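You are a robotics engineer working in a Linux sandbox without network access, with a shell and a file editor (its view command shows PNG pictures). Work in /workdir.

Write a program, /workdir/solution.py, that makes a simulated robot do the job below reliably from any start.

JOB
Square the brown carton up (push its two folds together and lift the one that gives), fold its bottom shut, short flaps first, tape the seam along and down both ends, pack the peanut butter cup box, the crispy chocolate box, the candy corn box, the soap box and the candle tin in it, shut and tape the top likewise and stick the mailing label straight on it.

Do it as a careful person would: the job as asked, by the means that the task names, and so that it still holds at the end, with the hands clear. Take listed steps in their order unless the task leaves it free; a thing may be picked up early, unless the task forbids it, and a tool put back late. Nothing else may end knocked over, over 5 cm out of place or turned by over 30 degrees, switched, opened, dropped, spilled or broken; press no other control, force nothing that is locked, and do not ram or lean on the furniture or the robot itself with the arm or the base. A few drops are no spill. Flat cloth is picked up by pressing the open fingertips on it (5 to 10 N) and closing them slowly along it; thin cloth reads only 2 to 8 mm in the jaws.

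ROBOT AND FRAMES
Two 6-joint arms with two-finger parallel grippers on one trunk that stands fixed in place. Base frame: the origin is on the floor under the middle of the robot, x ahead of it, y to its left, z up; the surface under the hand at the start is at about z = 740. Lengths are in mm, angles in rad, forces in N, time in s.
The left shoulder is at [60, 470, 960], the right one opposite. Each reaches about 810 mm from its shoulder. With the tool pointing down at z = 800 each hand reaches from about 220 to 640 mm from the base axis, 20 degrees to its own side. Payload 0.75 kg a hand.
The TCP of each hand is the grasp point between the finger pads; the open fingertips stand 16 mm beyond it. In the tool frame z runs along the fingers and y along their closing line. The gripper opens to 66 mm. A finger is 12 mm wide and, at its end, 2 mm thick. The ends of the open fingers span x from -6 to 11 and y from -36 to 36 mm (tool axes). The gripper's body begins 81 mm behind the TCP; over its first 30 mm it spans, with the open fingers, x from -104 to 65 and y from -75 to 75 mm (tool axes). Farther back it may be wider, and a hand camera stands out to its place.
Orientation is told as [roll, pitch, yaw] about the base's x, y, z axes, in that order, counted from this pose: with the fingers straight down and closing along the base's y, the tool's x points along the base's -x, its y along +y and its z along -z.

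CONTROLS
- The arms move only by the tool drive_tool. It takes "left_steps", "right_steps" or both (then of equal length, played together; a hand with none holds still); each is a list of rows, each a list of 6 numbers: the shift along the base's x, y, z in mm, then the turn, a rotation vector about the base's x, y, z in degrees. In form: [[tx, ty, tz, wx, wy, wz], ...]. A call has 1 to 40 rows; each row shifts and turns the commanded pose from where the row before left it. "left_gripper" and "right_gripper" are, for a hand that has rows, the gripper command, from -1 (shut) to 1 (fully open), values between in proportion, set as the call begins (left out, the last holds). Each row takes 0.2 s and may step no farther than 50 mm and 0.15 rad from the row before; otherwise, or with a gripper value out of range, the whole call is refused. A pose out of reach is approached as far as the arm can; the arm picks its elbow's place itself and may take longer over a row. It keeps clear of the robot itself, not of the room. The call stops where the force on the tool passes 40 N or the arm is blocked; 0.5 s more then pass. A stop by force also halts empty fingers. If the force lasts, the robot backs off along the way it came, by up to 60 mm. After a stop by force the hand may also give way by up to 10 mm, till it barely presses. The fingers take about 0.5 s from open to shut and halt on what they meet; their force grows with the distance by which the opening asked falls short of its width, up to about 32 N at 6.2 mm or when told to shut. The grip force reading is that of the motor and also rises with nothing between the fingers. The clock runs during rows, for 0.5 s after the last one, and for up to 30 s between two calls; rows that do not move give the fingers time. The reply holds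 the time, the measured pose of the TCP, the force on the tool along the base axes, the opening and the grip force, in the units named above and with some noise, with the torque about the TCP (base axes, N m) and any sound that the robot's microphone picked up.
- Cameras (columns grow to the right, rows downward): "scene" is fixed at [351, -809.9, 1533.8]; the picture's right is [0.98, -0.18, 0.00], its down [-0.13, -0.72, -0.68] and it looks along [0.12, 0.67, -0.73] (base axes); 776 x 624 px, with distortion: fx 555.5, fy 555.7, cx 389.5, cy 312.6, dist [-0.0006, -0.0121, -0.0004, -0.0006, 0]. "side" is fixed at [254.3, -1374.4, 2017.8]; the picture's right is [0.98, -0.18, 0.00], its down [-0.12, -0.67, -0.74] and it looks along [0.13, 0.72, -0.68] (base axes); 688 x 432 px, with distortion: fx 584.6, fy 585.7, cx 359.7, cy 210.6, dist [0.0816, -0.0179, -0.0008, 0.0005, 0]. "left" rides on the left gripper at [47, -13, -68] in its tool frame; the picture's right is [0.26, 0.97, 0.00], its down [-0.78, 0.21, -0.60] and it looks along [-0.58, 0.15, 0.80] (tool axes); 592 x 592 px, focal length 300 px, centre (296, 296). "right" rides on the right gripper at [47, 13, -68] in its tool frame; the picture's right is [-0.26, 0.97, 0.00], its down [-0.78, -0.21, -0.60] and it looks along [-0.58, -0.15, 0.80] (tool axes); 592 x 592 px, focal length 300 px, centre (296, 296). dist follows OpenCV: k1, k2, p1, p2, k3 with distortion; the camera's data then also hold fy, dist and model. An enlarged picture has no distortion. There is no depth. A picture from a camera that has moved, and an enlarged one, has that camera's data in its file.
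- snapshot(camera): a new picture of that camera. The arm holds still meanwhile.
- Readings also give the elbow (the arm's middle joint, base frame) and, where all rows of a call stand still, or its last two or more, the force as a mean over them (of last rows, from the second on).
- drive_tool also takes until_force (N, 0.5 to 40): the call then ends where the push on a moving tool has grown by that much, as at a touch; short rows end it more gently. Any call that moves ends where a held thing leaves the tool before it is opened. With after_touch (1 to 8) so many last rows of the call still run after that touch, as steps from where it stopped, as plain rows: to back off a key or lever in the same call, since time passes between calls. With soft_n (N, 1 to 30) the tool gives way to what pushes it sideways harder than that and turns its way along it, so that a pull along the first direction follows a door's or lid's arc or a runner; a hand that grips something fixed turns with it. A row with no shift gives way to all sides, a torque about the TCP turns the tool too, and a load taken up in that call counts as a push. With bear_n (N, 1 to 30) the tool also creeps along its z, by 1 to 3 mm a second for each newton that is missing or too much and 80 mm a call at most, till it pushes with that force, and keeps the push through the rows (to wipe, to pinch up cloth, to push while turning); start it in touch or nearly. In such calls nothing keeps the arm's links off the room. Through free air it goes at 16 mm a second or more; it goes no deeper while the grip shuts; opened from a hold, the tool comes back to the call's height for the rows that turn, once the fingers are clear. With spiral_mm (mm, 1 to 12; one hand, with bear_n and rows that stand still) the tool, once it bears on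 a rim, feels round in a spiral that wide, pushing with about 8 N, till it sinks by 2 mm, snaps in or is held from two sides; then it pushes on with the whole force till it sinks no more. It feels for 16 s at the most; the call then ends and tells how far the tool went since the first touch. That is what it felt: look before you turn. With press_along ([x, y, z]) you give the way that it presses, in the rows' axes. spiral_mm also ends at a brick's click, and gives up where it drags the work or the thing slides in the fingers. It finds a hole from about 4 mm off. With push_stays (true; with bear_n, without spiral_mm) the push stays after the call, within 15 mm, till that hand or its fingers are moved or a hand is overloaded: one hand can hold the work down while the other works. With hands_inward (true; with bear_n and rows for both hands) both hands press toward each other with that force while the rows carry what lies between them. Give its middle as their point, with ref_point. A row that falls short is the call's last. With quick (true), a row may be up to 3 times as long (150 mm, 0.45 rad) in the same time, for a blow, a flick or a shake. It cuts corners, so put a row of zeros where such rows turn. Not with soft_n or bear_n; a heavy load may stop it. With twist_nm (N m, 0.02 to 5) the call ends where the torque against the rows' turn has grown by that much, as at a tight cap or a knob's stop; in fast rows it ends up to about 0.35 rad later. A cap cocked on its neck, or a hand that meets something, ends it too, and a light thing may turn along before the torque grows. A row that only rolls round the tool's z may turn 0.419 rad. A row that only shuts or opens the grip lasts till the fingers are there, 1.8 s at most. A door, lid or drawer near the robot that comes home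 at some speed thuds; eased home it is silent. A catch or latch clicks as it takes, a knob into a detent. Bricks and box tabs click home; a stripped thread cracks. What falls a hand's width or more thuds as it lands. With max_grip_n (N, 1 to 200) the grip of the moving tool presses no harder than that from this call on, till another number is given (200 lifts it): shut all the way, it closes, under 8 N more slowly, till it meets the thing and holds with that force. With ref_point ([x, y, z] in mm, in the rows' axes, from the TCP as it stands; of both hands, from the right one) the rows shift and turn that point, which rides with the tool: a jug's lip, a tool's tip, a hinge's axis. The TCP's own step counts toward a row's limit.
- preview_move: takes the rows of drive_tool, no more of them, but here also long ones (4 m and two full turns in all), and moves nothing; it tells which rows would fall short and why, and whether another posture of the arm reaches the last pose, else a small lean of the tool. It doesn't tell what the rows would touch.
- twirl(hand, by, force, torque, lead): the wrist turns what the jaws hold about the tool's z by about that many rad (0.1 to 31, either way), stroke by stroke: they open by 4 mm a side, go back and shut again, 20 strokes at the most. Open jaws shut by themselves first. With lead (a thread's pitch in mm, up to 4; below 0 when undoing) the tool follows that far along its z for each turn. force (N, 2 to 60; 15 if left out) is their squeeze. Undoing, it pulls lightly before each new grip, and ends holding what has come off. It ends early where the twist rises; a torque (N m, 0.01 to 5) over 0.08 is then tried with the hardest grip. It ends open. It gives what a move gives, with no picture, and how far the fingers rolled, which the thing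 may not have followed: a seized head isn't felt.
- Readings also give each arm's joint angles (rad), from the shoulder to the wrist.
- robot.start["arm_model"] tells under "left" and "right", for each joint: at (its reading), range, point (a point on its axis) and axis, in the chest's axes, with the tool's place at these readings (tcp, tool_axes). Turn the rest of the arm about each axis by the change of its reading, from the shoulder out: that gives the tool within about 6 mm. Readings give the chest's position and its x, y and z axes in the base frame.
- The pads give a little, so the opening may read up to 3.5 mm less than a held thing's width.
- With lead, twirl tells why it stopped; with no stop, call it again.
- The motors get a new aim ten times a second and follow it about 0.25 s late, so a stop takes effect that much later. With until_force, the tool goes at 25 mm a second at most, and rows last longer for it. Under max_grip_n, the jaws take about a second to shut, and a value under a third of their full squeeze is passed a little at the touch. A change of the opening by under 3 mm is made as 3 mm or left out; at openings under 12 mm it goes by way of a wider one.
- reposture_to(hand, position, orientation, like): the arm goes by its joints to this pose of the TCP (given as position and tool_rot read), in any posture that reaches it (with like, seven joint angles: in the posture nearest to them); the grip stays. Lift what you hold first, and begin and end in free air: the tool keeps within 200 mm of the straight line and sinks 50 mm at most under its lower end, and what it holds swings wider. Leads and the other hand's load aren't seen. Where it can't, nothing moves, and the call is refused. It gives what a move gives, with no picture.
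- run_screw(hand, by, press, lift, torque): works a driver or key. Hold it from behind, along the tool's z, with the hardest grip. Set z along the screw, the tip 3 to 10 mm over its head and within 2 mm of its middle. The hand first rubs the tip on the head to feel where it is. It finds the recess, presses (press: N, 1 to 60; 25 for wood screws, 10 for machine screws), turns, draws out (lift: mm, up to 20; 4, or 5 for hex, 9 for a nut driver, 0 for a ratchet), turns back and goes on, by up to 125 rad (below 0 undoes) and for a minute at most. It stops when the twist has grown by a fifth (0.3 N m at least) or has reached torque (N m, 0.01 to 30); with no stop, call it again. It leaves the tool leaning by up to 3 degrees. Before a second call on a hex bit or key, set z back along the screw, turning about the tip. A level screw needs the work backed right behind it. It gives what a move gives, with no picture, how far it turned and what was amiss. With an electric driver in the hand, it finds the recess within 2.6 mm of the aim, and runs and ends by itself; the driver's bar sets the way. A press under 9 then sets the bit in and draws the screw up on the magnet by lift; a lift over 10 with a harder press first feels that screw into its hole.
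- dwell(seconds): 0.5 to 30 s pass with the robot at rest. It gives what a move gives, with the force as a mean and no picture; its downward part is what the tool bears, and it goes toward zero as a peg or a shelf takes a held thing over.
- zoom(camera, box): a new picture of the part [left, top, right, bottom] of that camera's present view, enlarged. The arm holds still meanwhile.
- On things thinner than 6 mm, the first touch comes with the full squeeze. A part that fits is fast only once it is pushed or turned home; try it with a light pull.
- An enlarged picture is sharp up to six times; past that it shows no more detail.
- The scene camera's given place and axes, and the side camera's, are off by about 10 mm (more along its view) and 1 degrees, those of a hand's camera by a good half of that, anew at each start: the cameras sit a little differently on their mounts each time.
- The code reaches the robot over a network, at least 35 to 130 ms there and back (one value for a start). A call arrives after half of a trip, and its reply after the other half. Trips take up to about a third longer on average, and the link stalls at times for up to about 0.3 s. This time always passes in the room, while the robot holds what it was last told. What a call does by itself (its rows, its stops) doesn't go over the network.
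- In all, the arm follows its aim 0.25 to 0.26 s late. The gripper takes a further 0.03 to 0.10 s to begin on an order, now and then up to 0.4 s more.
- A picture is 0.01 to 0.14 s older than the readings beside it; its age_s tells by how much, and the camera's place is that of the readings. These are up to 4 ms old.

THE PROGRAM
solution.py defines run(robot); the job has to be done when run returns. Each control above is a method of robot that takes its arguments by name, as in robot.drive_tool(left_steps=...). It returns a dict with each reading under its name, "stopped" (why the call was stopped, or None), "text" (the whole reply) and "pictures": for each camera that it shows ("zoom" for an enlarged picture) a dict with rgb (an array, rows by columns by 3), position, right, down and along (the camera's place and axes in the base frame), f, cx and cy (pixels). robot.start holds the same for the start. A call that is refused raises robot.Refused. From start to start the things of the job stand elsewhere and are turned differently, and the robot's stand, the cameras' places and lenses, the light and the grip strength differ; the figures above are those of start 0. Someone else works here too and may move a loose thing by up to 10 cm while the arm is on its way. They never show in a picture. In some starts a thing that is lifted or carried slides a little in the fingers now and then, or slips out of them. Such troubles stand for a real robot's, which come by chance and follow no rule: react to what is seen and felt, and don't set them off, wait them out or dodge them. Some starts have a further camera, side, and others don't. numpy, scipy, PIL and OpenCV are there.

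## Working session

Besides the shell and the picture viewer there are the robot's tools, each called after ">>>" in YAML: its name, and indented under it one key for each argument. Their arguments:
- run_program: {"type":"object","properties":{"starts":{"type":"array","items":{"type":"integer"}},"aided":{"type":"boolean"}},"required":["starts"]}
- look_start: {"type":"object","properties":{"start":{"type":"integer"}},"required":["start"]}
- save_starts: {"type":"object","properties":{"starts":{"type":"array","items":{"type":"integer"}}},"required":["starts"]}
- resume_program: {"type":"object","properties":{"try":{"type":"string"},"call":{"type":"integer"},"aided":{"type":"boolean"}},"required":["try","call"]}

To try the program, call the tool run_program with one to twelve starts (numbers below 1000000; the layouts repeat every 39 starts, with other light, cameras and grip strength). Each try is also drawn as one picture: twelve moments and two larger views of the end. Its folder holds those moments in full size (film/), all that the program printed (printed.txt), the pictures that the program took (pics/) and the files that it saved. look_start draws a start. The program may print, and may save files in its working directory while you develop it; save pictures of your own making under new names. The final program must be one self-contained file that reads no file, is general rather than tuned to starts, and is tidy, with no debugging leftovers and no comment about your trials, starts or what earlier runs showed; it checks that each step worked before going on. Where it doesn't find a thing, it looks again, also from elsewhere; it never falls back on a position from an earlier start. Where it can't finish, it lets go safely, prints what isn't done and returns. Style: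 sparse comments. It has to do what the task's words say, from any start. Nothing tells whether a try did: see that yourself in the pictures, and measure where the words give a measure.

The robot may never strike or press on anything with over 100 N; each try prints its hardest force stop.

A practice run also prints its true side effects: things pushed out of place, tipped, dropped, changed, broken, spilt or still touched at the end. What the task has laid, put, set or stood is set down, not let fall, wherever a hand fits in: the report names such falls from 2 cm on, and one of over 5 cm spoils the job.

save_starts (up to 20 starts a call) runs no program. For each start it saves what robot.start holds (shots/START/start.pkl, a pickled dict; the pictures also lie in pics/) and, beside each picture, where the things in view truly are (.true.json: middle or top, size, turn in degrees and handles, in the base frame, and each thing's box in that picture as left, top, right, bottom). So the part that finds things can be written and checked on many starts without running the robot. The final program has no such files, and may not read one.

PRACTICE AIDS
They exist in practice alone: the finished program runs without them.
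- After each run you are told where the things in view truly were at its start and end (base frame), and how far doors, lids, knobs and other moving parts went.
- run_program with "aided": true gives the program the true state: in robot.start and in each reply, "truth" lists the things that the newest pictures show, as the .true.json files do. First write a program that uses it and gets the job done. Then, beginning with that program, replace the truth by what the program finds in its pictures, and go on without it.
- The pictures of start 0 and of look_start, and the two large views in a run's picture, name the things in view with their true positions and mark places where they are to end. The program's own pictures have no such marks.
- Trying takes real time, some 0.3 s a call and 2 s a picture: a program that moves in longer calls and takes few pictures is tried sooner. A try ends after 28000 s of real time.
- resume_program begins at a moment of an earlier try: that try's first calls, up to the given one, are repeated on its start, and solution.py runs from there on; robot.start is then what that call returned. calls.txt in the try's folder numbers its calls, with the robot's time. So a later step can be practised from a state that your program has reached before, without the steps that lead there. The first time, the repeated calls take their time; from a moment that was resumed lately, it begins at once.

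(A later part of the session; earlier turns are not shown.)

```bash
cd /workdir && cat src/d_paths.py src/e2_finding.py src/e_plan.py
```

```text
# ---------------------------------------------------------------- poses

GRIPPER_BODY = vec([65, 12, -96], [65, -12, -96], [25, 75, -100], [25, -75, -100], [-113, 0, -140], [35, 0, -200])
FINGERS = vec([4, 27, 16], [4, -27, 16], [24, 45, -38], [24, -45, -38], [-27, 51, -55], [-27, -51, -55])


def leaning(heading, lean, roll=0):
    """Fingers down, the wrist leaning toward a heading; unrolled, the hand's camera is on the low side."""
    return rot(Z, heading) @ rot(Y, lean) @ FORWARD @ rot(Z, roll)


def bearing(v):
    return np.degrees(np.arctan2(v[1], v[0]))


def strain(hand, pose, loads=()):
    """Above zero, the pose is near the end of what the arm can do; roughly in mm."""
    q, body = inverse(hand, pose), pose.p + GRIPPER_BODY @ pose.R.T
    return max(stretch(hand, pose) - 575, 200 * (0.15 - joint_room(q)), 100 * (0.3 - q[4]),
               400 * (shoulder_moment(hand, q, loads) - 1.47),
               PLATFORM_EDGE + 6 - body[body[:, 2] < PLATFORM_TOP + 6, 0].min(initial=1000))


def easiest(cost, choices):
    """The first choice that costs nothing, else the cheapest."""
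    costs = []
    for choice in choices:
        costs.append(cost(choice))
        if costs[-1] <= 0:
            return choice
    return choices[int(np.argmin(costs))]


def reachable(hand, make, choices):
    return make(easiest(lambda choice: strain(hand, make(choice)), choices))


def both(make, values):
    return by_hand(lambda h: [make(h, value) for value in values])


def raised(hand, pose, z):
    """The pose lifted till the fingertips are at z, and drawn toward the shoulder where that is out of reach."""
    pose = Pose(pose.p + max(0, z - pose.at(TIP)[2]) * Z, pose.R)
    inward = (SHOULDER[hand] - pose.at(-WRIST * Z)) * (1, 1, 0)
    return pose + 1.15 * max(0, stretch(hand, pose) - 580) * unit(inward)


def watching(hand, target, heading, distance, height):
    """The pose that shows a target in the part of the picture that the fingers leave free."""
    R = leaning(heading + 5 * SIDE[hand], np.degrees(np.arctan2(distance, height - target[2])) - 13)
    return placed(vec(*target[:2], height) + distance * rot(Z, heading) @ X, R, point=MOUNT_AT[hand])


def lookout(hand, place, top, turn=0):
    heading = bearing(SHOULDER[hand] - place.at()) + (turn - 12) * SIDE[hand]
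    target, height = place.at(z=(TABLE + top) / 2), max(1060, top + 165)
    return reachable(hand, lambda distance: watching(hand, target, heading, distance, height), (250, 275, 300, 325))


def facing_end(hand, box, top):
    """The pose that shows the end wall on this hand's side."""
    target = box.at(0, HALF_T * SIDE[hand], top - 15)
    return watching(hand, target, box.yaw + (70 if hand == 'left' else -140), 190, top + 135)


STATIONS = [(400, 330, 1010, 0, 0, 0), (380, 510, 1020, 5, -5, 12), (420, 400, 960, -28, 12, -35),
            (430, 190, 970, -25, -18, -10), (350, 260, 1050, 18, -10, -55), (470, 250, 950, 10, 15, 25),
            (400, 150, 1030, -35, -5, -60)]


def station(hand, index, attempt=0):
    """Poses that show the whole table from differing postures; they are others at each attempt."""
    x, y, z, about_x, about_y, about_z = STATIONS[index] + attempt * vec(0, 15, 12, 3, -4, 0) * (-1) ** (index + attempt)
    s = SIDE[hand]
    return Pose(vec(x, s * y, z), rot(Z, s * about_z) @ from_rotvec(np.radians([s * about_x, about_y, 0])) @ DOWN)


SQUEEZE = [10, 20, 40, 60, 90, 115], [16, 11, 8, 7, 4.5, 1]


def on_flat(hand, flat, above=0, force=0):
    return flat.tip((0, 110 * SIDE[hand], 752 + above), leaning(90 * SIDE[hand], 33), -force * Z)


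def backing(flat, angle, gap=0, above=0, force=1):
    """The shut left fingers at the fold that stays on the table, while the walls stand at that angle."""
    push = -np.interp(angle, *SQUEEZE) * Y + np.interp(angle, [14, 28], [1, 0]) * vec(0, 2.5, -4)
    return flat.tip((0, HALF_FLAT + 3 * sin(angle) + gap, np.interp(angle, [20, 31, 60, 90], [742, 745, 749, 752]) + above),
                    rot(X, -np.interp(angle, [40, 85], [30, 46])) @ DOWN, force * push, vec(4, -2, 16))


def raising(flat, angle, gap=0, above=0, force=1):
    """One right fingertip in the hinge of the fold that gives, the other one over the upper wall."""
    def make(angle, roll):
        p = -4, -36 - 170 * cos(angle) - gap, 741.5 + 170 * sin(angle) + above
        down = np.interp(angle, [10, 26, 45, 80, 90, 135], [0, 1.5, 3.5, 5, 10, 9])
        R = rot(X, np.interp(angle, [80, 137], [9, roll])) @ rot(Y, -np.interp(angle, [10, 62], [0, 28])) @ DOWN
        return flat.tip(p, R, force * (np.interp(angle, *SQUEEZE) * Y - down * Z), vec(8, -33, 16))
    return make(angle, easiest(lambda roll: strain('right', make(137, roll)), range(9, 34, 4)) if angle > 80 else 9)


PINCHES = [(26, 25, 0), (21, 25, 0), (16, 25, 0), (11, 25, 0), (7, 25, 0), (7, 12, 4), (7, 0, 8)]


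def pinching(hand, box, depth, style, angle=0, lift=0, out=0):
    """On the near short flaps of the lying carton, tipped up by that angle; it reaches depth beyond its middle."""
    tilt, height, splay = style
    tilt = 25 if out and not angle else tilt
    R, bend = box.R @ rot(Y, angle), rot(Z, -splay * SIDE[hand] * angle / 90)
    centre = box.at(z=TABLE + depth * sin(angle) + (HALF_N + SKIN) * cos(angle) + lift)
    axes = R @ bend @ leaning(180, 90 - tilt)
    return placed(centre + R @ (vec(-47, HALF_T * SIDE[hand], height) - 36 * bend @ X) - out * axes[:, 2], axes)


def clamping(hand, box, angle=0, lift=0, out=0, force=0):
    """On the end walls of the carton that stands bottom up, tipped away from the robot by that angle."""
    s, R = SIDE[hand], box.R @ rot(Y, angle)
    centre = box.at(z=TABLE + (HALF_DEPTH + FLAP) * cos(angle) + (HALF_N + SKIN) * sin(angle) + lift)
    return placed(centre + R @ vec(-55, s * (HALF_T + SKIN + out), 9), R @ leaning(90 * s, 90), R @ (-s * force * Y))


def on_short_flap(hand, box, rim, angle, out=0):
    s, radius = SIDE[hand], 52
    normal = vec(0, s * cos(angle), sin(angle))
    p = vec(0, s * (HALF_T - radius * sin(angle)), rim - 4 + radius * cos(angle)) + (4 + out) * normal
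    force = 0 if out else np.interp(angle, [0, 15, 90, 150], [0, 1.5, 3, 3.5])
    return box.tip(p, leaning(90 * s, min(45, 154 - angle), 180), -force * normal)


def bracing(box, rim, angle, out=0, gap=8, side=0):
    """One left finger on the short flap, the other one outside the far long wall."""
    pose = on_short_flap('left', box, rim, angle, out)
    return placed(pose.at(TIP) + (HALF_N + SKIN - 33 + gap) * box.n, box.R @ leaning(90, 62), pose.F - side * box.n)


def flap_force(angle):
    return np.interp(angle, [0, 8, 90], [0, 3.5, 4])


def on_long_flap(hand, box, rim, angle, out=0, press=0, t=0, side=0):
    s = SIDE[hand]

    def make(heading, angle):
        normal, radius = vec(s * cos(angle), 0, sin(angle)), 68 - angle / 12
        p = vec(s * (HALF_N - radius * sin(angle)), t, rim + radius * cos(angle)) + (3 + out) * normal
        force = 0 if out else press + flap_force(angle)
        return box.tip(p, leaning(heading, 47), -force * normal - s * side * X)
    headings = range(70, 125, 5) if hand == 'left' else range(-150, -180, -5)
    return make(easiest(lambda heading: max(strain(hand, make(heading, a)) for a in (0, 90)), headings), angle)


def caging(hand, box, rim, out=0, above=0):
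    """The open fingers on either side of the corner that is nearest to the hand's shoulder."""
    s = SIDE[hand]

    def make(choice):
        angle, lean = choice
        middle = vec(HALF_N + SKIN - 33 * sin(angle), HALF_T + SKIN - 33 * cos(angle))
        p = s * (middle + (out + 6) * vec(cos(angle), sin(angle)))
        return box.tip((*p, rim - 20 + above), leaning(angle + 90 - 90 * s, lean))
    return reachable(hand, make, [(45, 15), (50, 22), (55, 29), (60, 36), (65, 43), (68, 50)])


def straddling(box, rim, above=0, force=0):
    return box.tip((0, 70, rim + SKIN + above), leaning(90, 30), -force * Z)


def steadying(box, rim, above=0, force=0):
    def make(choice):
        return box.tip((60, choice[0], rim + SKIN + above), leaning(choice[1], 40), -force * Z)
    return reachable('left', make, [(0, 15), (0, 30), (10, 40), (20, 45)])


class Grasp:
    """Where the tape gun is in the right hand: its roller and its axes, in tool axes."""
    ON_HANDLE = Pose(vec(-184, 33, -9), rot(Y, -38) @ DOWN @ rot(Z, 180))

    def __init__(self, pivot=0, slide=ZERO, twist=0):
        self.pivot, self.slide = pivot, slide
        self.R = rot(Y, -pivot) @ self.ON_HANDLE.R.T @ rot(Z, twist)
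        self.roller = slide - self.R @ self.ON_HANDLE.p
        self.loads = [(-4.5 * Z, self.roller + self.R @ vec(-112, 45, 0))]

    def gun(self, tool):
        return tool @ Pose(self.roller, self.R)

    def rolling(self, box, t, z, lean, force=ZERO):
        """The roller in the seam's plane, the handle leaning ahead."""
        gun = rot(X, -lean) @ np.column_stack([-Z, -Y, -X])
        return box.tip((0, t, z), gun @ self.R.T, force, self.roller)

    def lying(self, gun, above=0):
        """The gun on its side; the hand is canted round the handle, which keeps the wrist from straightening."""
        def make(cant, lift=0):
            handle = self.ON_HANDLE.p
            return gun.tip(handle + (GUN_Z + lift) * Z, rot(X, -cant) @ self.R.T, point=self.roller + self.R @ handle)
        cant = easiest(lambda cant: 3.52 - inverse('right', make(cant))[3] % (2 * np.pi), range(0, 18, 2))
        return make(cant + 0.15 * min(above, 180), above + 0.3 * cant)


def on_handle(gun, above=0):
    return gun.tip((-225, 33, GUN_Z - 18 + above), DOWN)


def holding(treat, base, R, lean):
    """On a treat whose underside has its middle at base."""
    return placed(base + R @ vec(-treat.offset, 0, treat.height - 16), R @ leaning(0, lean))


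def picking(treat, place, level):
    """The pose that takes the treat, and its lean; that is more than the treat's own where it lies far off."""
    inward = bearing(SHOULDER['left'] - place.at())
    heading = inward + wrap(place.yaw - inward, 180) * (treat.length > treat.width)

    def make(lean):
        return holding(treat, place.at(z=level), rot(Z, 120 + wrap(heading - 120, 180) if lean == treat.lean else heading), lean)
    lean = easiest(lambda lean: strain('left', make(lean)) + (-8 if lean == treat.lean else 8), [treat.lean, *range(13, 54, 4)])
    return make(lean), lean


def stowing(treat, box, t, z):
    """The treat is rolled, so that the gripper's body stays in the middle of the opening."""
    s, roll = np.sign(treat.n), 18
    base = box.at(treat.n + 2 * s, t, z + treat.width / 2 * sin(roll))
    return holding(treat, base, box.R @ rot(Y, -roll * s) @ rot(Z, 90), treat.lean)


ON_LABEL = placed(vec(-40, 0, 0), rot(Z, -40) @ aim(X, x=Y))


def holding_label(place, z, back=0, rise=0, hold=ON_LABEL):
    """The label's near third between the fingertips, bent up by 30 degrees; place and z are those of the flat label."""
    return place.tip((-40 - back, 0, z + 12 + rise), rot(Y, 30), point=-40 * X) @ hold


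def patting(place, z, along, above=0, force=0):
    def make(lean, above=20, force=0):
        return place.tip((along, 0, z + above), leaning(0, lean), -force * Z)
    return make(easiest(lambda lean: strain('left', make(lean)), range(30, 51, 4)), above, force)


# ---------------------------------------------------------------- finding things

Carton = collections.namedtuple('Carton', 'place shape slant angles')
SHAPES = ['flat', 'tube', 'bottom up', 'on its side', 'upright']


def flap_angles(short, long):
    return {flap: short if flap[0] == 'short' else long for flap in FLAPS}


def found(views, model, guess, reach, turn, name, least=0.36):
    place = search(views, model, guess, reach, turn)
    if min(support(views, part, place) for part in [model, *model.parts]) < least:
        raise Trouble(f'the {name} is not to be seen')
    return place


def things_in(views):
    """The model and the place of each thing on the table."""
    things = {}

    def find(name, hands, model, guess, reach, turn, least=0.36):
        shown = [view for view in views if view.hand in hands]
        things[name] = model, found(shown, model, guess, reach, turn, name, least)
        return things[name][1]
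    find('carton', HANDS, carton_model('flat', 2, flap_angles(0, 0)), Place(480, 0, 0), 220, 42, 0.26)
    treats = [find(treat.name, ['left'], treat_model(treat, BOARD), Place(520, 400, 0), 330, treat_turn(treat))
              for treat in TREATS]
    find('treat board', ['left'], board_model(TREAT_BOARD), Place(*np.mean([p.c[:2] for p in treats], 0), 0), 100, 90, 0.3)
    gun = find('tape gun', ['right'], gun_model(), Place(620, -380, 0), 260, 50)
    find('label', ['right'], label_model(), Place(500, -450, 0), 260, 50)
    find('tool board', ['right'], board_model(TOOL_BOARD), gun.moved(-140), 100, 20, 0.3)
    return things


def fitted_carton(views, guess, reach, turn, kinds):
    """The carton near the guess that fits best, and the share of it that the pictures bear out."""
    place, shape, slant, angles = guess.place, guess.shape, guess.slant, dict(guess.angles)
    place = search(views, carton_model(shape, slant, angles), place, reach, turn)
    slants = {'flat': [2, 4, 6], 'tube': slant + np.arange(-10, 11, 2.5)}.get(shape, [88, 90, 92])
    for blur, step in ((2.5, 3), (1, 1.5)):
        for flap in [flap for flap in FLAPS if flap[0] in kinds]:
            angles[flap] = best_value(views, lambda angle: carton_model(shape, slant, {**angles, flap: angle}), place,
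                                      steps(-3, 102, step), blur)
        models = {s: carton_model(shape, s, angles) for s in slants}
        fits = {s: search(views, model, place, 12, 3) for s, model in models.items()}
        slant = max(fits, key=lambda s: merit(views, models[s], fits[s].values, 1)[0])
        place = fits[slant]
    return Carton(place, shape, slant, angles), support(views, models[slant], place)


def carton_in(views, expected, before, kinds):
    """The carton as expected or, failing that, in another shape that it can have come to; kinds are the flaps to measure."""
    carton, share = fitted_carton(views, expected, 50, 16, kinds)
    if share < 0.3:
        others = [expected, before]
        if before.shape in ('flat', 'tube'):
            others += [Carton(expected.place, 'tube' if slant > 8 else 'flat', slant, flap_angles(0, 0))
                       for slant in (4, 18, 36, 54, 72)]
        carton, share = max((fitted_carton(views, other, 150, 45, kinds * (other.shape in RIM)) for other in others),
                            key=lambda fit: fit[1])
    return carton if share > 0.25 else None


def grasp_in(views, tool):
    def grasp(turn, x, z):
        return Grasp(0.6 * turn, vec(x, 0, z))
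    values, share = best_pose(views, held_gun_model(), lambda *values: grasp(*values).gun(tool), vec(14, 5, 4))
    if share < 0.3:
        raise Trouble('the tape gun does not sit in the hand as it should')
    return grasp(*values)


def hold_in(views, tool):
    """The tool's pose in the axes of the label that it holds."""
    def label(x, y, turn, droop=0):
        bent = placed(vec(-30, 0, 0), rot(Y, 0.8 * droop), point=-30 * X)
        return tool @ ON_LABEL.reverse @ Pose(vec(x, y, 0), rot(Z, turn)) @ bent
    values, share = best_pose(views, stuck_label_model(0), label, vec(6, 5, 0, 14))
    if share < 0.35:
        raise Trouble('the label is not in the hand')
    return label(*values[:3]).reverse @ tool


def bare_spots(views, box, top):
    """How many spots along the seam and down its two ends show no tape."""
    spots = [(Z, t, top) for t in range(-110, 111, 20)]
    spots += [(s * Y, s * (HALF_T + SKIN), top - drop) for s in (1, -1) for drop in (12, 30, 48)]

    def redness(view, outward, t, z):
        points = box.world(vec([[-10, t, z], [0, t, z], [10, t, z]]))
        facing = unit(view.eye.p - points[0, 1]) @ box.R @ outward > 0.25
        return facing * np.median(sample(view.tints, view.project(points) / 2)[..., 0])
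    return sum(max(redness(view, *spot) for view in views) < 0.24 for spot in spots)


# ---------------------------------------------------------------- where to work

def best_place(wishes, start):
    """The place near the given one at which the wishes, each above zero where unmet, are met best."""
    def misfit(x):
        return norm(np.r_[np.maximum(wishes(Place(*x)), 0), 0.04 * (x - start.values) * (1, 1, 3)])
    x = start.values
    for size in (30, 12):
        simplex = x + size * vec([0, 0, 0], [1, 0, 0], [0, 1, 0], [0, 0, 0.25])
        x = minimize(misfit, x, method='Nelder-Mead', options=dict(initial_simplex=simplex, xatol=1, fatol=0.2)).x
    return Place(*x)


def strains(poses):
    return [strain(h, pose) for h in HANDS for pose in poses[h]]


def pinch_style(spot, depth):
    return easiest(lambda style: max(strain(h, pinching(h, spot, depth, style, 90, 12)) for h in HANDS), PINCHES)


def tape_track(top):
    """Up the first end, along the seam and down the other end: the roller's t and z, the handle's lean, the rips heard."""
    wall, z = HALF_T + SKIN + ROLLER, top + ROLLER
    return ([(-wall, top - drop, lean, rips) for rips, (drop, lean) in enumerate([(46, -7), (29, -6), (10, -3)], 1)],
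            [(t, z, np.interp(t, [-106, -55, 114], [4, 15, 36]), (t + 132) // 20)
             for t in (-106, -83, -55, -20, 15, 50, 80, 114)],
            [(wall, top - drop, lean, rips) for rips, (drop, lean) in enumerate([(12, 46), (31, 48), (48, 48)], 1)])


class Bench:
    """What is known of the table and of the things on it."""

    def __init__(self, edge, boards, gun, label, treats):
        self.edge, self.boards, self.gun, self.label, self.treats = edge, boards, gun, label, treats

    def treat_outlines(self, but=None):
        return [(place, (t.length / 2, t.width / 2)) for t, place in self.treats.items() if t is not but]

    def crowding(self, place, half, overhang, margin=12):
        corners = place.corners(half)
        others = self.boards + self.treat_outlines() + [(self.gun.moved(-141, 50), (153, 62))]
        return [2 * excess for excess in [-overhang - self.edge.local(corners)[:, 0].min(),
                                          max(margin - apart(place, half, *other) for other in others)]]

    def room_to_stand(self, box, overhang):
        corners = box.corners(FOOTPRINT)
        return self.crowding(box, FOOTPRINT, overhang) + [2 * (PLATFORM_EDGE + 8 - corners[:, 0].min()),
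                                                          (-8 - self.edge.local(corners)[:, 0].min()) / 10]

    def room_to_pinch(self, box, depth, spot):
        style = pinch_style(spot, depth)
        corners = box.corners((HALF_DEPTH + FLAP, HALF_T))
        return [PLATFORM_EDGE + 8 - corners[:, 0].min()] + strains(
            both(lambda h, out: pinching(h, box, depth, style, out=out), (0, 62)))

    def room_to_fold(self, box, rim):
        return (strains(both(lambda h, angle: on_short_flap(h, box, rim, angle), (0, 150)))
                + strains(both(lambda h, angle: on_long_flap(h, box, rim, angle), (0,)))
                + strains(both(lambda h, out: caging(h, box, rim, out), (0,))))

    def room_to_set_down(self, box, depth):
        style = pinch_style(box, depth)
        return strains(both(lambda h, out: pinching(h, box, depth, style, 90, 12, out), (0,)))

    def middle(self, yaw=0):
        return Place(385, 0, yaw)

    def dragged(self, flat, spot):
        """Where the carton is pushed to while its walls rise, so that there is room to pinch it then."""
        shift = np.clip(flat.at(0, 85)[1] - spot.c[1], 105, 170)
        lack = max(self.room_to_pinch(flat.moved(0, 85 - shift), HALF_DEPTH + FLAP, spot))
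        return flat.moved(np.interp(lack, [-30, 0, 90], [0, 30, 90]), -shift)

    def spot_for_flat(self, flat, spot):
        def wishes(flat):
            end, fingers = self.dragged(flat, spot), (50, HALF_FLAT + 24)
            return (self.crowding(flat, (HALF_OPEN, HALF_FLAT), 70, 3) + self.crowding(flat, fingers, 70, 0)
                    + [2 * (ROLL - flat.moved(0, -HALF_FLAT - 30).gap((52, 30), self.gun.at(*ROLL_AT)))]
                    + [max(-apart(place, (42, HALF_FLAT + hand), *other) for other in self.treat_outlines())
                       for place, hand in ((flat, 88), (flat.toward(end, 0.8), 124), (end, 130))]
                    + [(flat.at(0, HALF_FLAT * side)[0] - 425) / 2 for side in (1, -1)]
                    + [strain('left', backing(flat, 2)), strain('left', backing(end, 90))]
                    + [strain('right', raising(flat, 2)), strain('right', raising(end, 137))]
                    + self.room_to_pinch(end.moved(0, 85), HALF_DEPTH + FLAP, spot))
        if max(wishes(flat)) <= 4:
            return flat
        return best_place(wishes, Place(405, flat.c[1], 0))

    def spot_for_bottom(self):
        return best_place(lambda box: self.room_to_stand(box, 30) + self.room_to_fold(box, RIM['bottom up'])
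                          + self.room_to_set_down(box, HALF_DEPTH + FLAP), self.middle())

    def spot_for_taping(self, now, rim):
        grasp, (first_end, seam, second_end) = Grasp(10), tape_track(rim + SKIN)
        track = [(-148, *first_end[0][1:]), seam[0], seam[2], (144, *second_end[0][1:]), second_end[-1]]

        def wishes(box):
            return (self.room_to_stand(box, 65) + self.room_to_stand(now.toward(box, 0.6), 80)
                    + [1.5 * (strain('right', grasp.rolling(box, *point[:3]), grasp.loads) + 10) for point in track]
                    + [strain('left', straddling(box, rim)), strain('left', steadying(box, rim))]
                    + strains(both(lambda h, out: caging(h, box, rim, out), (0,))))
        return best_place(wishes, self.middle(54))

    def spot_for_lying(self, spot):
        def wishes(box):
            return (self.crowding(box, (HALF_DEPTH + SKIN, HALF_T), 10) + self.crowding(box.moved(-43), (94, 124), 110)
                    + self.room_to_pinch(box, HALF_DEPTH + SKIN, spot)
                    + strains(both(lambda h, out: clamping(h, box, 90, out=out), (0,))))
        return best_place(wishes, Place(max(425, spot.c[0]), spot.c[1], 0))

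    def spot_for_packing(self):
        def wishes(box):
            return (self.room_to_stand(box, 45) + self.room_to_fold(box, RIM['upright'])
                    + self.room_to_set_down(box, HALF_DEPTH + SKIN)
                    + [strain('left', stowing(treat, box, 42, 940)) for treat in TREATS[:2]]
                    + [122 - min(box.gap(FOOTPRINT, place.at()) for place in self.treats.values())])
        return best_place(wishes, self.middle())

    def spot_for_treat(self, treat, lean, box):
        """A free and level place within easy reach of the left hand."""
        def cost(place):
            half = (treat.length / 2 + 5, 62)
            own = (treat.length / 2, treat.width / 2)
            return max([5 - self.edge.local(place.corners(own))[:, 0].min(), 40 - apart(place, half, box, FOOTPRINT)]
                       + [-apart(place, half, *other) for other in self.treat_outlines(but=treat)]
                       + [min(4 - apart(place, own, *board), 4 + board[0].gap(board[1], place.corners(own)).max())
                          for board in self.boards]
                       + [strain('left', holding(treat, place.at(z=BOARD), place.R, a)) / 2 for a in (lean, treat.lean)])
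        start = self.treats[treat]
        places = [Place(x, y, bearing(SHOULDER['left'] - vec(x, y, 0)) - 25)
                  for x in range(300, 630, 15) for y in range(200, 620, 15)
                  if norm(SHOULDER['left'][:2] - (x, y)) < 570]
        return easiest(cost, sorted(places, key=lambda place: norm(place.c - start.c)))

    def room_to_take(self, gun, home):
        """Whether the hand gets to the gun's handle without meeting the label's feeder or the robot."""
        pose, usual = Grasp().lying(gun), Grasp().lying(home)
        points = pose.p + FINGERS @ pose.R.T
        return (self.label.moved(14).gap((71, 60), points).min() > 4
                and strain('right', pose) < max(0, strain('right', usual)) + 10)

    def level(self, place):
        return BOARD if any(board.gap(half, place.at()) < 0 for board, half in self.boards) else TABLE
```

```bash
cd /workdir && sed -n 1,330p src/f_job.py
```

```text
# ---------------------------------------------------------------- the job

class Job(Rig):
    def __init__(self, robot):
        super().__init__(robot)
        self.carton = self.expected = Carton(None, 'flat', 2, flap_angles(0, 0))
        self.bench = self.spot = self.gun_home = self.grasp = self.snug = self.held = self.fingers = self.wood = None
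        self.attempt, self.lean, self.kinds, self.finished = 0, 0, (), set()

    # ------------------------------------------------------------ looking and moving about

    @property
    def box(self):
        return self.carton.place

    @property
    def rim(self):
        return RIM[self.carton.shape]

    def snapshot(self, hand):
        return View(self.arms[hand], self.call('snapshot', camera=hand)['pictures'][hand])

    def look(self, hands=HANDS):
        return [self.snapshot(h).prepare(self.fingers[h], self.wood[h]) for h in hands]

    def clear_height(self):
        return max(850, *(HEIGHT[carton.shape] + (-5 if min(carton.angles.values()) > 40 else 25)
                          for carton in (self.carton, self.expected)))

    def approach(self, poses, **options):
        self.swing({h: raised(h, pose, self.clear_height()) for h, pose in poses.items()}, **options)
        self.move(poses, speed=22)
        self.settle(poses)

    def rise(self, hands=HANDS):
        for h in hands:
            self.arms[h].trim = ZERO
        self.move({h: raised(h, self.arms[h].goal, self.clear_height()) for h in hands})

    def withdraw(self, hand):
        free = Pose(self.arms[hand].goal.p + 12 * Z, self.arms[hand].goal.R)
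        self.move({hand: [free, free.back(50)]}, speed=15)
        self.swing({hand: raised(hand, station(hand, 0), self.clear_height())})

    def expect(self, **changes):
        self.expected = self.carton._replace(**changes)

    def expect_flaps(self, kind, left, right):
        self.expect(angles={**self.carton.angles, (kind, 'left'): left, (kind, 'right'): right})
        self.kinds = (kind,)

    def inspect(self):
        """Both hands go to where they see the carton, and it is found anew."""
        self.rise()
        views, top = [], max(HEIGHT[self.carton.shape], HEIGHT[self.expected.shape])
        for turn in (0, 22, -18):
            self.swing(by_hand(lambda h: lookout(h, self.expected.place, top, turn)), left_gripper=1, right_gripper=1)
            for h, arm in self.arms.items():
                if arm.adrift or arm.skew > 1.8:
                    self.reposture(h, arm.goal)
            views += self.look()
            carton = carton_in(views, self.expected, self.carton, self.kinds)
            if carton:
                self.carton, self.expected, self.kinds = carton, carton, ()
                return views
        raise Trouble('the carton is not to be seen')

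    def seek(self, hand, name, model, place, turn, heading):
        """Looks for a thing that may have been moved, from up to three sides."""
        views, target = [], place.world(model.top)
        for side in (0, 35, -35):
            pose = watching(hand, target, heading + side, 110, target[2] + max(240, model.length))
            self.swing({hand: raised(hand, pose, 850)}, **{hand + '_gripper': 1})
            views += self.look([hand])
            with contextlib.suppress(Trouble):
                return found(views, model, place, 130, turn, name, 0.5)
        return found(views, model, place, 260, turn, name)

    def survey(self):
        """Calibrates the arms by their own pictures, and finds all things."""
        views = []
        for h in HANDS:
            self.reposture(h, station(h, 0))
        for index in range(len(STATIONS)):
            self.swing(by_hand(lambda h: station(h, index, self.attempt)), left_gripper=1, right_gripper=1)
            views += [self.snapshot(h) for h in HANDS]
        own = by_hand(lambda h: [view for view in views if view.hand == h])
        self.fingers = by_hand(lambda h: fingers_in(own[h]))
        true = calibrated(views, self.fingers, by_hand(Calibration))
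        self.wood = by_hand(lambda h: wood_in(own[h], self.fingers[h]))
        things = things_in([view.prepare(self.fingers[view.hand], self.wood[view.hand]) for view in views])
        for h, calibration in calibrated(views, self.fingers, true, things.values()).items():
            self.arms[h].recalibrate(calibration)
        places = {name: search(views, model, place, 8, 2, 1) for name, (model, place) in things.items()}
        self.bench = Bench(found(views, table_edge_model(), Place(260, 0, 0), 100, 25, "table's edge", 0.3),
                           [(places['tool board'], TOOL_BOARD), (places['treat board'], TREAT_BOARD)],
                           places['tape gun'], places['label'], {treat: places[treat.name] for treat in TREATS})
        self.carton = self.expected = self.carton._replace(place=places['carton'])
        self.gun_home, self.spot = self.bench.gun, self.bench.spot_for_bottom()
        self.inspect()

    # ------------------------------------------------------------ squaring and turning

    def slide_flat(self, spot):
        flat = self.box
        self.approach(by_hand(lambda h: on_flat(h, flat, 14)))
        self.expect(place=spot)
        self.move(by_hand(lambda h: on_flat(h, flat, 0, 6)), speed=6)
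        self.move(both(lambda h, s: on_flat(h, flat.toward(spot, s), 0, 6), (0.5, 1)), speed=6, turn=1.5)
        self.move(by_hand(lambda h: on_flat(h, spot, 20)), speed=10)
        self.inspect()

    def square_up(self):
        """Pushes the folds together, lifts the right one, and shears the walls past square so that they stay."""
        lying = self.carton.shape == 'flat'
        for _ in range(2 * lying):
            spot = self.bench.spot_for_flat(self.box, self.spot)
            if not spot.near(self.box, 5, 2):
                self.slide_flat(spot)
        first = self.carton.slant
        flat = self.box.moved(0, 85 * cos(first) - 85)
        end = self.bench.dragged(flat, self.spot) if first < 60 else flat
        heights = {'left': 0, 'right': (0.5, 2, -1, 3.5, -2.5)[self.attempt % 5] if lying else -4}

        def pose(h, angle, gap=0, above=0, force=1):
            place = flat.toward(end, np.interp(angle, [max(first, 31), max(first, 76) + 1], [0, 1]))
            return (backing if h == 'left' else raising)(place, angle, gap, above + heights[h], force)
        self.push_folds(pose, first, lying)
        if lying:
            self.lift_fold(pose, first)
            left = self.arms['left']
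            heights['left'], left.trim = -left.error[2], left.trim * (1, 1, 0)
        self.expect(place=end.moved(0, 70), shape='tube', slant=92)
        if first < 31:
            self.move(both(pose, steps(max(first, 22), 31, 3)))
            self.settle(['left'], 1.2, Z)
        self.move(both(pose, steps(max(first, 31), 90, 3)))
        self.move({'left': [pose('left', 90, *way, 0) for way in ((25, 10), (90, 90), (150, 190))]})
        self.move({'right': [pose('right', angle) for angle in steps(90, 137, 4)]})
        self.wait(8)
        self.move({'right': [pose('right', angle, force=angle / 50 - 1.8) for angle in steps(135, 105, 6)]
                   + [pose('right', 100, 10, 50, 0)]})
        self.inspect()

    def closing(self):
        """How much nearer to each other than asked the hands are, along the carton."""
        return (self.arms['left'].error - self.arms['right'].error) @ self.box.t

    def push_folds(self, pose, first, lying):
        self.approach(by_hand(lambda h: pose(h, first, 9, 14, 0)), left_gripper=-1, right_gripper=1)
        self.move(by_hand(lambda h: pose(h, first, 6, 0, 0)), speed=4)
        self.settle(HANDS * lying, 1.2)
        self.move(by_hand(lambda h: pose(h, first, force=0.3)), speed=3)
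        if abs(self.closing()) > 13:
            self.move(by_hand(lambda h: pose(h, first, 15, 8, 0)), speed=6)
            raise Trouble('a finger has slipped over its fold')
        self.move(by_hand(lambda h: pose(h, first)))

    def lift_fold(self, pose, first):
        before = self.closing()
        self.move(both(pose, steps(first, 22, 2)))
        if not -4.5 < self.closing() - before < 12:
            self.move(both(lambda h, angle: pose(h, angle, force=0.3), steps(22, first, 3)))
            self.move(by_hand(lambda h: pose(h, first, 15, 8, 0)), speed=6)
            raise Trouble('the fold does not give')

    def bear(self, loads):
        for arm in self.arms.values():
            arm.loads = loads

    def tip_up(self):
        """Takes the lying carton by its near short flaps and stands it on its far end."""
        box, spot, tube = self.box, self.spot, self.carton.shape == 'tube'
        depth = HALF_DEPTH + (FLAP if tube else SKIN)
        style = pinch_style(spot, depth)
        self.approach(by_hand(lambda h: pinching(h, box, depth, style, out=62)))
        self.move(both(lambda h, out: pinching(h, box, depth, style, out=out), (16, 0)), speed=12, turn=4)
        self.grip(HANDS, 0, 4, max_grip_n=200)
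        self.expect(place=spot, shape='bottom up' if tube else 'upright')
        self.bear([(-Z, TIP)])
        self.move(both(lambda h, angle: pinching(h, box.toward(spot, angle / 90), depth, style, angle, 18),
                       steps(0, 90, 6)), speed=14, turn=4)
        self.bear([])
        self.move(by_hand(lambda h: pinching(h, spot, depth, style, 90, -1)), speed=4)
        self.grip(HANDS, 66, 3)
        top = HEIGHT[self.expected.shape]
        self.move(by_hand(lambda h: raised(h, pinching(h, spot, depth, style, 90, out=25), top - 15)))
        self.inspect()

    def twist(self, spot, distance, turn):
        """Turns the standing carton on the table, by two of its corners, till it is that near the spot."""
        for _ in range(3):
            box, rim = self.box, self.rim
            if box.near(spot, distance, turn):
                return
            self.approach(by_hand(lambda h: caging(h, box, rim, 22, 10)))
            self.expect(place=spot)
            beyond = spot.moved(turn=np.clip(spot.yaw - box.yaw, -3, 3))
            self.move(by_hand(lambda h: caging(h, box, rim)), speed=8)
            self.move(both(lambda h, share: caging(h, box.toward(beyond, share), rim), steps(0, 1, 0.1)[1:]), speed=10, turn=3)
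            self.move(by_hand(lambda h: caging(h, beyond, rim, 25, 10)), speed=12)
            self.inspect()

    def tip_over(self):
        """Clamps the carton that stands bottom up between the hands and lays it on a long side; again if it has slid."""
        self.twist(self.bench.spot_for_bottom(), 25, 12)
        self.spot = self.bench.spot_for_packing()
        spot = self.bench.spot_for_lying(self.spot)
        self.carry_to_lie(spot, 0)
        if self.carton.shape == 'on its side' and not self.box.near(spot, 40, 12):
            self.carry_to_lie(spot, 90)

    def carry_to_lie(self, spot, first):
        box, force = self.box, 9
        self.approach(by_hand(lambda h: clamping(h, box, first, out=25)), left_gripper=0.33, right_gripper=0.33)
        self.move(by_hand(lambda h: [clamping(h, box, first, out=3), clamping(h, box, first, force=force)]), speed=6)
        self.expect(place=spot, shape='on its side', slant=92, angles=flap_angles(0, 0))
        self.bear([(-Z, TIP)])
        self.move(both(lambda h, share: clamping(h, box.toward(spot, share), first + (90 - first) * share, 18, force=force),
                       steps(0, 1, 0.07)), speed=10, turn=4)
        self.bear([])
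        self.move(by_hand(lambda h: clamping(h, spot, 90, force=force)), speed=4)
        self.move(both(lambda h, out: clamping(h, spot, 90, out / 3, out), (3, 30)), speed=8)
        self.inspect()

    # ------------------------------------------------------------ folding

    def fold_short_flaps(self):
        """A flap stays down only when it has been bent well past level for a while; over the treats it cannot be."""
        self.twist(self.spot, 40, 20)
        box, rim = self.box, self.rim
        first = by_hand(lambda h: min(self.carton.angles['short', h], 85))
        depths = {'left': 100 if self.carton.shape == 'upright' else 150, 'right': 150}

        def pose(h, share, out=0):
            return on_short_flap(h, box, rim, first[h] + (depths[h] - first[h]) * share, out)
        self.approach(by_hand(lambda h: pose(h, 0, 22)))
        self.expect_flaps('short', *(0.61 * depths[h] for h in HANDS))
        self.move(both(pose, steps(0, 1, 0.05)), speed=10)
        self.wait(10)
        self.move(by_hand(lambda h: [on_short_flap(h, box, rim, depths[h] * share, 6) for share in steps(1, 0.55, 0.1)]))
        self.inspect()

    def fold_long_flaps(self):
        box, rim = self.box, self.rim
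        first = by_hand(lambda h: min(self.carton.angles['long', h], 60))
        self.approach(by_hand(lambda h: on_long_flap(h, box, rim, first[h], 28)), left_gripper=-1, right_gripper=-1)
        self.expect_flaps('long', 53, 53)
        self.move(both(lambda h, s: on_long_flap(h, box, rim, first[h] + (90 - first[h]) * s), steps(0, 1, 0.08)), speed=10)
        self.hold_long_flaps(0)

    def fold_long_flaps_over_contents(self):
        """The short flap over the treats springs back, so it is held till the near long flap lies over it."""
        box, rim, t = self.box, self.rim, 74

        def long(h, angle, **how):
            return on_long_flap(h, box, rim, angle, t=t, **how)

        def balance(angle):
            return flap_force(angle) * cos(angle)
        short, first = self.carton.angles['short', 'left'], by_hand(lambda h: min(self.carton.angles['long', h], 60))
        self.expect_flaps('long', 53, 53)
        self.expected.angles['short', 'left'] = 90
        if first['right'] < 42:
            self.approach({'left': bracing(box, rim, short, 22), 'right': long('right', first['right'], out=28)},
                          left_gripper=1, right_gripper=-1)
            self.move({'left': [bracing(box, rim, angle) for angle in steps(short, 97, 8)] + [bracing(box, rim, 97, gap=1)]},
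                      speed=8)
            angles = steps(first['right'], 90, 5)
            self.move({'left': [bracing(box, rim, 97, gap=1, side=balance(angle)) for angle in angles],
                       'right': [long('right', angle) for angle in angles]}, speed=8)
            free = bracing(box, rim, 88, 4)
            self.move({'left': [free, free + 90 * box.t + 35 * Z], 'right': long('right', 90, press=4)}, speed=15)
            self.rise(['left'])
        else:
            self.approach({'right': long('right', first['right'], out=28)}, right_gripper=-1)
            self.move({'right': [long('right', angle, press=angle / 22) for angle in steps(first['right'], 90, 5)]}, speed=8)
        self.approach({'left': long('left', first['left'], out=28)}, left_gripper=-1)
        angles = steps(first['left'], 90, 5)
        self.move({'left': [long('left', angle) for angle in angles],
                   'right': [long('right', 90, press=4, side=0.6 * balance(angle)) for angle in angles]}, speed=8)
        self.hold_long_flaps(t)

    def hold_long_flaps(self, t):
        box, rim = self.box, self.rim
        self.move(by_hand(lambda h: on_long_flap(h, box, rim, 90, press=2, t=t)))
        self.wait(10)
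        self.move(both(lambda h, angle: on_long_flap(h, box, rim, angle, 6, t=t), steps(90, 40, 10)))
        self.inspect()

    # ------------------------------------------------------------ taping

    def spot_gun(self):
        self.bench.gun = found(self.look(['right']), gun_model(), self.bench.gun, 130, 45, 'tape gun')
        return self.bench.gun

    def reach_for_gun(self):
        """Comes down over the handle, looking from two heights; tells whether it can be taken where it lies."""
        if self.attempt:
            self.bench.gun = self.seek('right', 'tape gun', gun_model(), self.bench.gun, 90, 180)
        if self.bench.room_to_take(self.bench.gun, self.gun_home):
            self.swing({'right': Grasp().lying(self.bench.gun, 150)}, right_gripper=1)
            gun = self.spot_gun()
            for _ in range(3):
                if self.bench.room_to_take(gun, self.gun_home):
                    self.move({'right': Grasp().lying(gun, 60)})
                    self.settle(['right'])
                    if gun.near(gun := self.spot_gun(), 8, 4):
                        return True
        return False

    def slide_gun_home(self):
        """Takes the gun's handle from straight above and draws it back to its place, the head sliding."""
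        self.rise(['right'])
        self.approach({'right': on_handle(self.bench.gun, 75)}, right_gripper=1)
        gun, home = self.spot_gun(), self.gun_home
        self.move({'right': [on_handle(gun, 75), on_handle(gun)]}, speed=8, right_gripper=0.5)
        self.grip(['right'], 0, 5, max_grip_n=200)
        self.move({'right': [on_handle(gun.toward(home, share), 10) for share in (0, 0.5, 1)] + [on_handle(home, 2)]},
                  speed=6, turn=2)
        self.bench.gun = home
        self.grip(['right'], 50, 3)
        self.rise(['right'])

    def take_gun(self):
        if not self.reach_for_gun():
            self.slide_gun_home()
            if not self.reach_for_gun():
```

```bash
cd /workdir && sed -n 331,660p src/f_job.py
```

```text
                raise Trouble('there is no room to take the tape gun')
        right, plain, gun = self.arms['right'], Grasp(), self.bench.gun
        self.move({'right': plain.lying(gun, 40)}, speed=12, right_gripper=0.5)
        self.move({'right': plain.lying(gun, 10)}, speed=8)
        self.settle(['right'])
        self.move({'right': plain.lying(gun)}, speed=4)
        self.grip(['right'], 0, 5, max_grip_n=200)
        if not 17 < right.opening < 31:
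            raise Trouble('the handle of the tape gun is not in the hand')
        self.grasp = Grasp(4)
        right.loads = self.grasp.loads
        self.move({'right': [plain.lying(gun, above) for above in (25, 60, 100, 150)]}, speed=10)

    def return_gun(self):
        right, grasp, plain, home, top = self.arms['right'], self.grasp, Grasp(), self.gun_home, self.rim + SKIN
        t, z = self.box.local(right.goal.at(grasp.roller))[1:]
        seated = right.point is not TIP
        if seated:
            way = [(t + 12 * np.sign(t), z + 18, np.interp(t, [-136, 136], [-10, 35]))]
            self.move({'right': grasp.rolling(self.box, *way[0])}, speed=6)
            self.withdraw('left')
            if t > -110:
                way += [(t + 20, top + 40, 25), (0, top + 50, 20), (-110, top + 50, 10)]
            self.move({'right': [grasp.rolling(self.box, *point) for point in way]}, speed=20, turn=4)
        right.point = TIP
        self.swing({'right': plain.lying(home, 180 if seated else 260)}, 4, 40)
        self.move({'right': [plain.lying(home, above) for above in (180, 130, 85, 50)]}, speed=15)
        self.settle(['right'])
        self.move({'right': [plain.lying(home, above) for above in (25, 2)]}, speed=5)
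        right.loads, self.grasp, self.bench.gun = [], None, home
        self.move({'right': right.goal})
        self.grip(['right'], 52, 4)
        self.move({'right': [plain.lying(home, above) for above in (30, 70, 120)]}, speed=15)

    def hold_gun(self, twist):
        right = self.arms['right']
        self.grasp = Grasp(self.grasp.pivot, self.grasp.slide, twist)
        right.point, right.loads = self.grasp.roller, self.grasp.loads

    def roll(self, points, force=ZERO, steer=()):
        """Rolls the gun through the points while the left hand pushes against it; the opening tells how far it twists."""
        left, right = self.arms.values()
        self.move({'left': Pose(left.goal.p, left.goal.R, left.goal.F * Z - 0.7 * force[1] * self.box.t),
                   'right': [self.grasp.rolling(self.box, *point, force) for point in points]}, speed=5, turn=1.6)
        if right.error[2] > 14:
            raise Trouble('the roller has left its track')
        self.hold_gun(4.3 * np.clip(right.opening - self.snug, 0, 2.2) * np.sign(130 - points[-1][0]))
        self.correct('right', [self.box.n, *steer], 0.5)

    def lay(self, track, inward, force, steer=()):
        """The tape rips off the roll every 20 mm; where that is not heard, the gun goes a little farther and presses harder."""
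        ahead = vec(*cross(X, inward)[1:], 0)
        for *point, rips in track:
            for nudge in range(3):
                self.roll([point + 2 * nudge * ahead], (force + 1.3 * nudge) * inward, steer)
                if self.heard.count('rip') >= rips:
                    break

    def face_wall(self, point, side):
        t, z, lean = point[:3]
        self.move({'right': self.grasp.rolling(self.box, t + 11 * side, z, lean)}, speed=10, turn=3)
        self.settle(['right'], 3)

    def run_tape(self):
        box, rim, right = self.box, self.rim, self.arms['right']
        top = rim + SKIN
        first_end, seam, second_end = tape_track(top)
        self.swing({'right': self.grasp.rolling(box, -175, max(top - 30, 875), 0),
                    'left': watching('left', box.at(0, -130, top), box.yaw + 75, 290, top + 190)}, 4, 40)
        views = self.look()
        self.grasp, self.snug = grasp_in(views, views[1].tool), right.opening
        self.hold_gun(0)
        self.approach({'left': straddling(box, rim, 56)})
        self.move({'left': straddling(box, rim, 0, 10)}, speed=7)
        self.expect_flaps('long', 90, 90)

        t, z, lean = first_end[0][:3]
        self.face_wall(first_end[0], -1)
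        self.roll([(t - 3, z, lean)], steer=[Z])
        self.heard = ''
        self.lay(first_end, Y, 5, [Z])
        z = seam[0][1]
        self.hold_gun(0)
        self.roll([(-139, top - 6, -1), (-139, z + 12, 5)])
        self.roll([(-108, z + 10, 4)], steer=[box.t])
        right.trim, self.heard = right.trim * (1, 1, 0), ''
        self.lay(seam[:3], -Z, 9)
        if 'rip' not in self.heard:
            raise Trouble('no tape comes off the roll')
        self.withdraw('left')
        self.lay(seam[3:], -Z, 9)
        self.roll([(116, z + 8, 36), (148, z + 8, 36)])

        t, z, lean = second_end[0][:3]
        self.face_wall(second_end[0], 1)
        self.approach({'left': steadying(box, rim, 14)})
        self.move({'left': steadying(box, rim, 0, 10)}, speed=6)
        self.roll([(t + 3, z, lean)], steer=[Z])
        self.heard = ''
        self.lay(second_end[:1], -Y, 5, [Z])
        self.roll([(t + 9, z, lean), (t + 7, *second_end[1][1:3])])
        self.lay(second_end[1:], -Y, 5, [Z])
        self.heard = ''
        for lean in (36, 32, 28):
            if 'snap' not in self.heard:
                self.roll([(t, top - 43, lean)], -5 * Y, [Z])

    def tape(self):
        self.twist(self.bench.spot_for_taping(self.box, self.rim), 12, 3)
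        self.take_gun()
        self.run_tape()
        self.return_gun()
        views, top = self.inspect(), self.rim + SKIN
        self.swing(by_hand(lambda h: facing_end(h, self.box, top)))
        if bare_spots(views + self.look(), self.box, top) > (self.attempt > 1):
            raise Trouble('the tape does not cover the seam and both ends')
        self.carton.angles.update(flap_angles(92, 90))
        self.finished.add(self.carton.shape)

    # ------------------------------------------------------------ packing

    def pick(self, treat):
        """Comes down on the treat, looking once more from just above it."""
        left, treats = self.arms['left'], self.bench.treats
        for _ in range(4):
            place, level = treats[treat], self.bench.level(treats[treat])
            pose, self.lean = picking(treat, place, level)
            if norm((left.goal.p - pose.p)[:2]) > 20:
                self.move({'left': raised('left', left.goal, 860)})
                self.swing({'left': raised('left', pose, 860)})
            self.move({'left': pose + 42 * Z})
            self.settle(['left'])
            treats[treat] = found(self.look(['left']), treat_model(treat, level), place, 130, treat_turn(treat), treat.name)
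            if norm(treats[treat].c - place.c) < 3 and abs(wrap(treats[treat].yaw - place.yaw, 180)) < 5:
                break
        self.move({'left': pose}, speed=8)
        if left.error[2] < -7:
            raise Trouble(f'a finger has landed on the {treat.name}')
        self.grip(['left'], 0, 3, max_grip_n=18)
        self.held = treat
        self.check_held()
        self.move({'left': pose + 55 * Z}, speed=12)
        self.check_held()

    def check_held(self):
        if not -5 < self.arms['left'].opening - self.held.width < 3:
            raise Trouble(f'the {self.held.name} is not in the hand')

    def put_down(self):
        """Sets the treat that is held down on a free spot near the left shoulder."""
        treat, lean = self.held, self.lean
        spot = self.bench.spot_for_treat(treat, lean, self.box)
        R = self.arms['left'].goal.R @ leaning(0, lean).T if lean == treat.lean else spot.R
        pose = holding(treat, spot.at(z=self.bench.level(spot)), rot(Z, spot.yaw + 180 * (R[:, 0] @ spot.n < 0)), lean)
        self.move({'left': [raised('left', pose + 55 * Z, self.arms['left'].tip[2]), pose + 12 * Z]}, speed=18)
        self.settle(['left'])
        self.move({'left': pose + -Z}, speed=4)
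        self.held, self.bench.treats[treat] = None, spot
        self.grip(['left'], 66, 3)
        self.move({'left': pose + 70 * Z})

    def pack(self, treat):
        place = self.bench.treats[treat]
        model, heading = treat_model(treat, self.bench.level(place)), bearing(SHOULDER['left'] - place.at())
        self.bench.treats[treat] = self.seek('left', treat.name, model, place, treat_turn(treat), heading)
        for _ in range(3):
            self.pick(treat)
            if self.lean == treat.lean:
                return self.stow(treat)
            self.put_down()

    def stow(self, treat):
        box, floor, entry = self.box, TABLE + 7.5 + treat.base, 42 + treat.offset
        self.move({'left': raised('left', self.arms['left'].goal, 975)})
        self.swing({'left': stowing(treat, box, entry, 942)})
        self.settle(['left'])
        self.check_held()
        self.move({'left': stowing(treat, box, entry if treat.offset else treat.t, floor + 40)}, speed=20)
        self.move({'left': stowing(treat, box, treat.t - 8, floor + 8)}, speed=10)
        self.settle(['left'])
        self.move({'left': stowing(treat, box, treat.t, floor - 1)}, speed=4)
        self.check_held()
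        self.held = None
        self.grip(['left'], treat.width + 9, 3)
        self.move({'left': stowing(treat, box, treat.t, floor + 25)}, speed=8)
        self.move({'left': stowing(treat, box, entry if treat.offset else treat.t, floor + 60)}, left_gripper=1)
        views = self.look(['left'])
        self.move({'left': stowing(treat, box, entry, 938)})
        found(views, treat_model(treat, floor), box.moved(treat.n, treat.t, 90), 30, treat_turn(treat) / 3, treat.name, 0.25)
        del self.bench.treats[treat]
        self.finished.add(treat)
        self.inspect()

    # ------------------------------------------------------------ labelling

    @property
    def label_spot(self):
        return self.box.moved(-40, 0, 90)

    def lay_label(self):
        top, spot, label = self.rim + SKIN, self.label_spot, self.bench.label
        label = self.bench.label = self.seek('right', 'label', label_model(), label, 40, label.yaw + 180)
        self.approach({'right': holding_label(label, LABEL_Z, 35)}, right_gripper=0.55)
        self.move({'right': holding_label(label, LABEL_Z, 0, -2)}, speed=8)
        self.settle(['right'], 1.5)
        self.grip(['right'], 0, 4, max_grip_n=200)
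        self.move({'right': [holding_label(label, LABEL_Z, *way) for way in ((-5, 20), (-14, 55), (-14, 115))]}, speed=10)
        self.swing({'right': holding_label(spot, top, -24, 95), 'left': patting(spot, top, 90, 110)}, arch=50)
        self.move({'right': holding_label(spot, top, -24, 66)})
        self.settle(['right'], 1.5)
        views = self.look()
        hold = hold_in(views, views[1].tool)

        def laying(*ways):
            return {'right': [holding_label(spot, top, *way, hold) for way in ways]}
        self.move(laying((-24, 66)))
        self.settle(['right'], 1.5)
        self.move(laying((-24, 55), (-12, 35), (-4, 18), (0, 2)), speed=5)
        self.finished.add('label laid')
        self.move({'left': patting(spot, top, 38, 15)}, left_gripper=0.3)
        self.pat(spot, 38)
        self.pat(spot, 0)
        self.grip(['right'], 16)
        self.move(laying((30, 0), (60, 10)), speed=6)
        self.move(laying((110, 90)))
        self.pat(spot, -38)

    def find_stuck_label(self):
        return found(self.inspect(), stuck_label_model(self.rim + SKIN), self.label_spot, 40, 30, 'label on the carton')

    def press_label(self):
        stuck = self.find_stuck_label()
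        self.swing({'left': patting(stuck, self.rim + SKIN, 38, 50)}, left_gripper=0.3)
        for along in (38, 0, -38):
            self.pat(stuck, along)
        crooked = abs(wrap(self.find_stuck_label().yaw - self.box.yaw, 90))
        print(f'The label is {crooked:.1f} degrees off straight.')
        self.finished.add('label')

    def pat(self, spot, along):
        top = self.rim + SKIN
        self.move({'left': [raised('left', self.arms['left'].goal, top + 20), patting(spot, top, along, 20)]}, speed=12)
        self.move({'left': patting(spot, top, along, 0, 6)}, speed=7)

    # ------------------------------------------------------------ the steps

    def let_go(self):
        """Puts down what the hands hold, and takes them clear of the carton."""
        left, right = self.arms.values()
        if self.grasp and right.opening > 17:
            self.return_gun()
        if self.held and abs(left.opening - self.held.width) < 5:
            self.rise(['left'])
            self.put_down()
        if self.grasp:
            self.bench.gun = Place(*right.tip[:2], self.gun_home.yaw).moved(100)
        if self.held:
            self.bench.treats[self.held] = Place(*left.tip[:2], 0)
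        self.grasp = self.held = None
        for arm in self.arms.values():
            arm.loads, arm.point, arm.trim = [], TIP, ZERO
        self.move(by_hand(lambda h: self.arms[h].goal.back(0)))
        self.grip(HANDS, 66, 3)
        self.move(by_hand(lambda h: self.arms[h].goal.back(25) + 10 * Z), speed=8)
        self.rise()

    def goals(self):
        """What is to be done, in its order; whether it is done; and the action that does it."""
        stage, angles = SHAPES.index(self.carton.shape), self.carton.angles

        def folded(shape, kind, left, right):
            bent = angles[kind, 'left'] > left and angles[kind, 'right'] > right
            return stage > SHAPES.index(shape) or self.carton.shape == shape and bent
        return [('find the things', self.bench is not None, self.survey),
                ('square the carton up', self.carton.slant > 80, self.square_up),
                ('stand it bottom up', stage >= 2, self.tip_up),
                ("fold the bottom's short flaps", folded('bottom up', 'short', 87, 87), self.fold_short_flaps),
                ("fold the bottom's long flaps", folded('bottom up', 'long', 42, 42), self.fold_long_flaps),
                ('tape the bottom', 'bottom up' in self.finished, self.tape),
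                ('lay the carton on its side', stage >= 3, self.tip_over),
                ('stand it upright', stage == 4, self.tip_up),
                *[(f'pack the {treat.name}', treat in self.finished, functools.partial(self.pack, treat)) for treat in TREATS],
                ("fold the top's short flaps", folded('upright', 'short', 40, 87), self.fold_short_flaps),
                ("fold the top's long flaps", folded('upright', 'long', 42, 42), self.fold_long_flaps_over_contents),
                ('tape the top', 'upright' in self.finished, self.tape),
                ('lay the label on it', 'label laid' in self.finished, self.lay_label),
                ('press the label down', 'label' in self.finished, self.press_label)]

    def recover(self):
        for _ in range(6):
            with contextlib.suppress(Trouble):
                self.let_go()
                if self.bench:
                    self.inspect()
                return True
        return False

    def work_on(self, name, action):
        """Tells whether the work can go on afterwards."""
        try:
            action()
        except Trouble as trouble:
            print(f'Trying to {name}: {trouble}')
            return self.recover()
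        return True

    def work(self):
        tries = collections.Counter()
        while left := [(name, action) for name, done, action in self.goals() if not done]:
            name, action = left[0]
            self.attempt = tries[name]
            tries[name] += 1
            if self.attempt == 7 or not self.work_on(name, action):
                return [name for name, _ in left]


def run(robot):
    undone = Job(robot).work()
    print('Not done: ' + ', '.join(undone) + '.' if undone else 'The job is done.')
```

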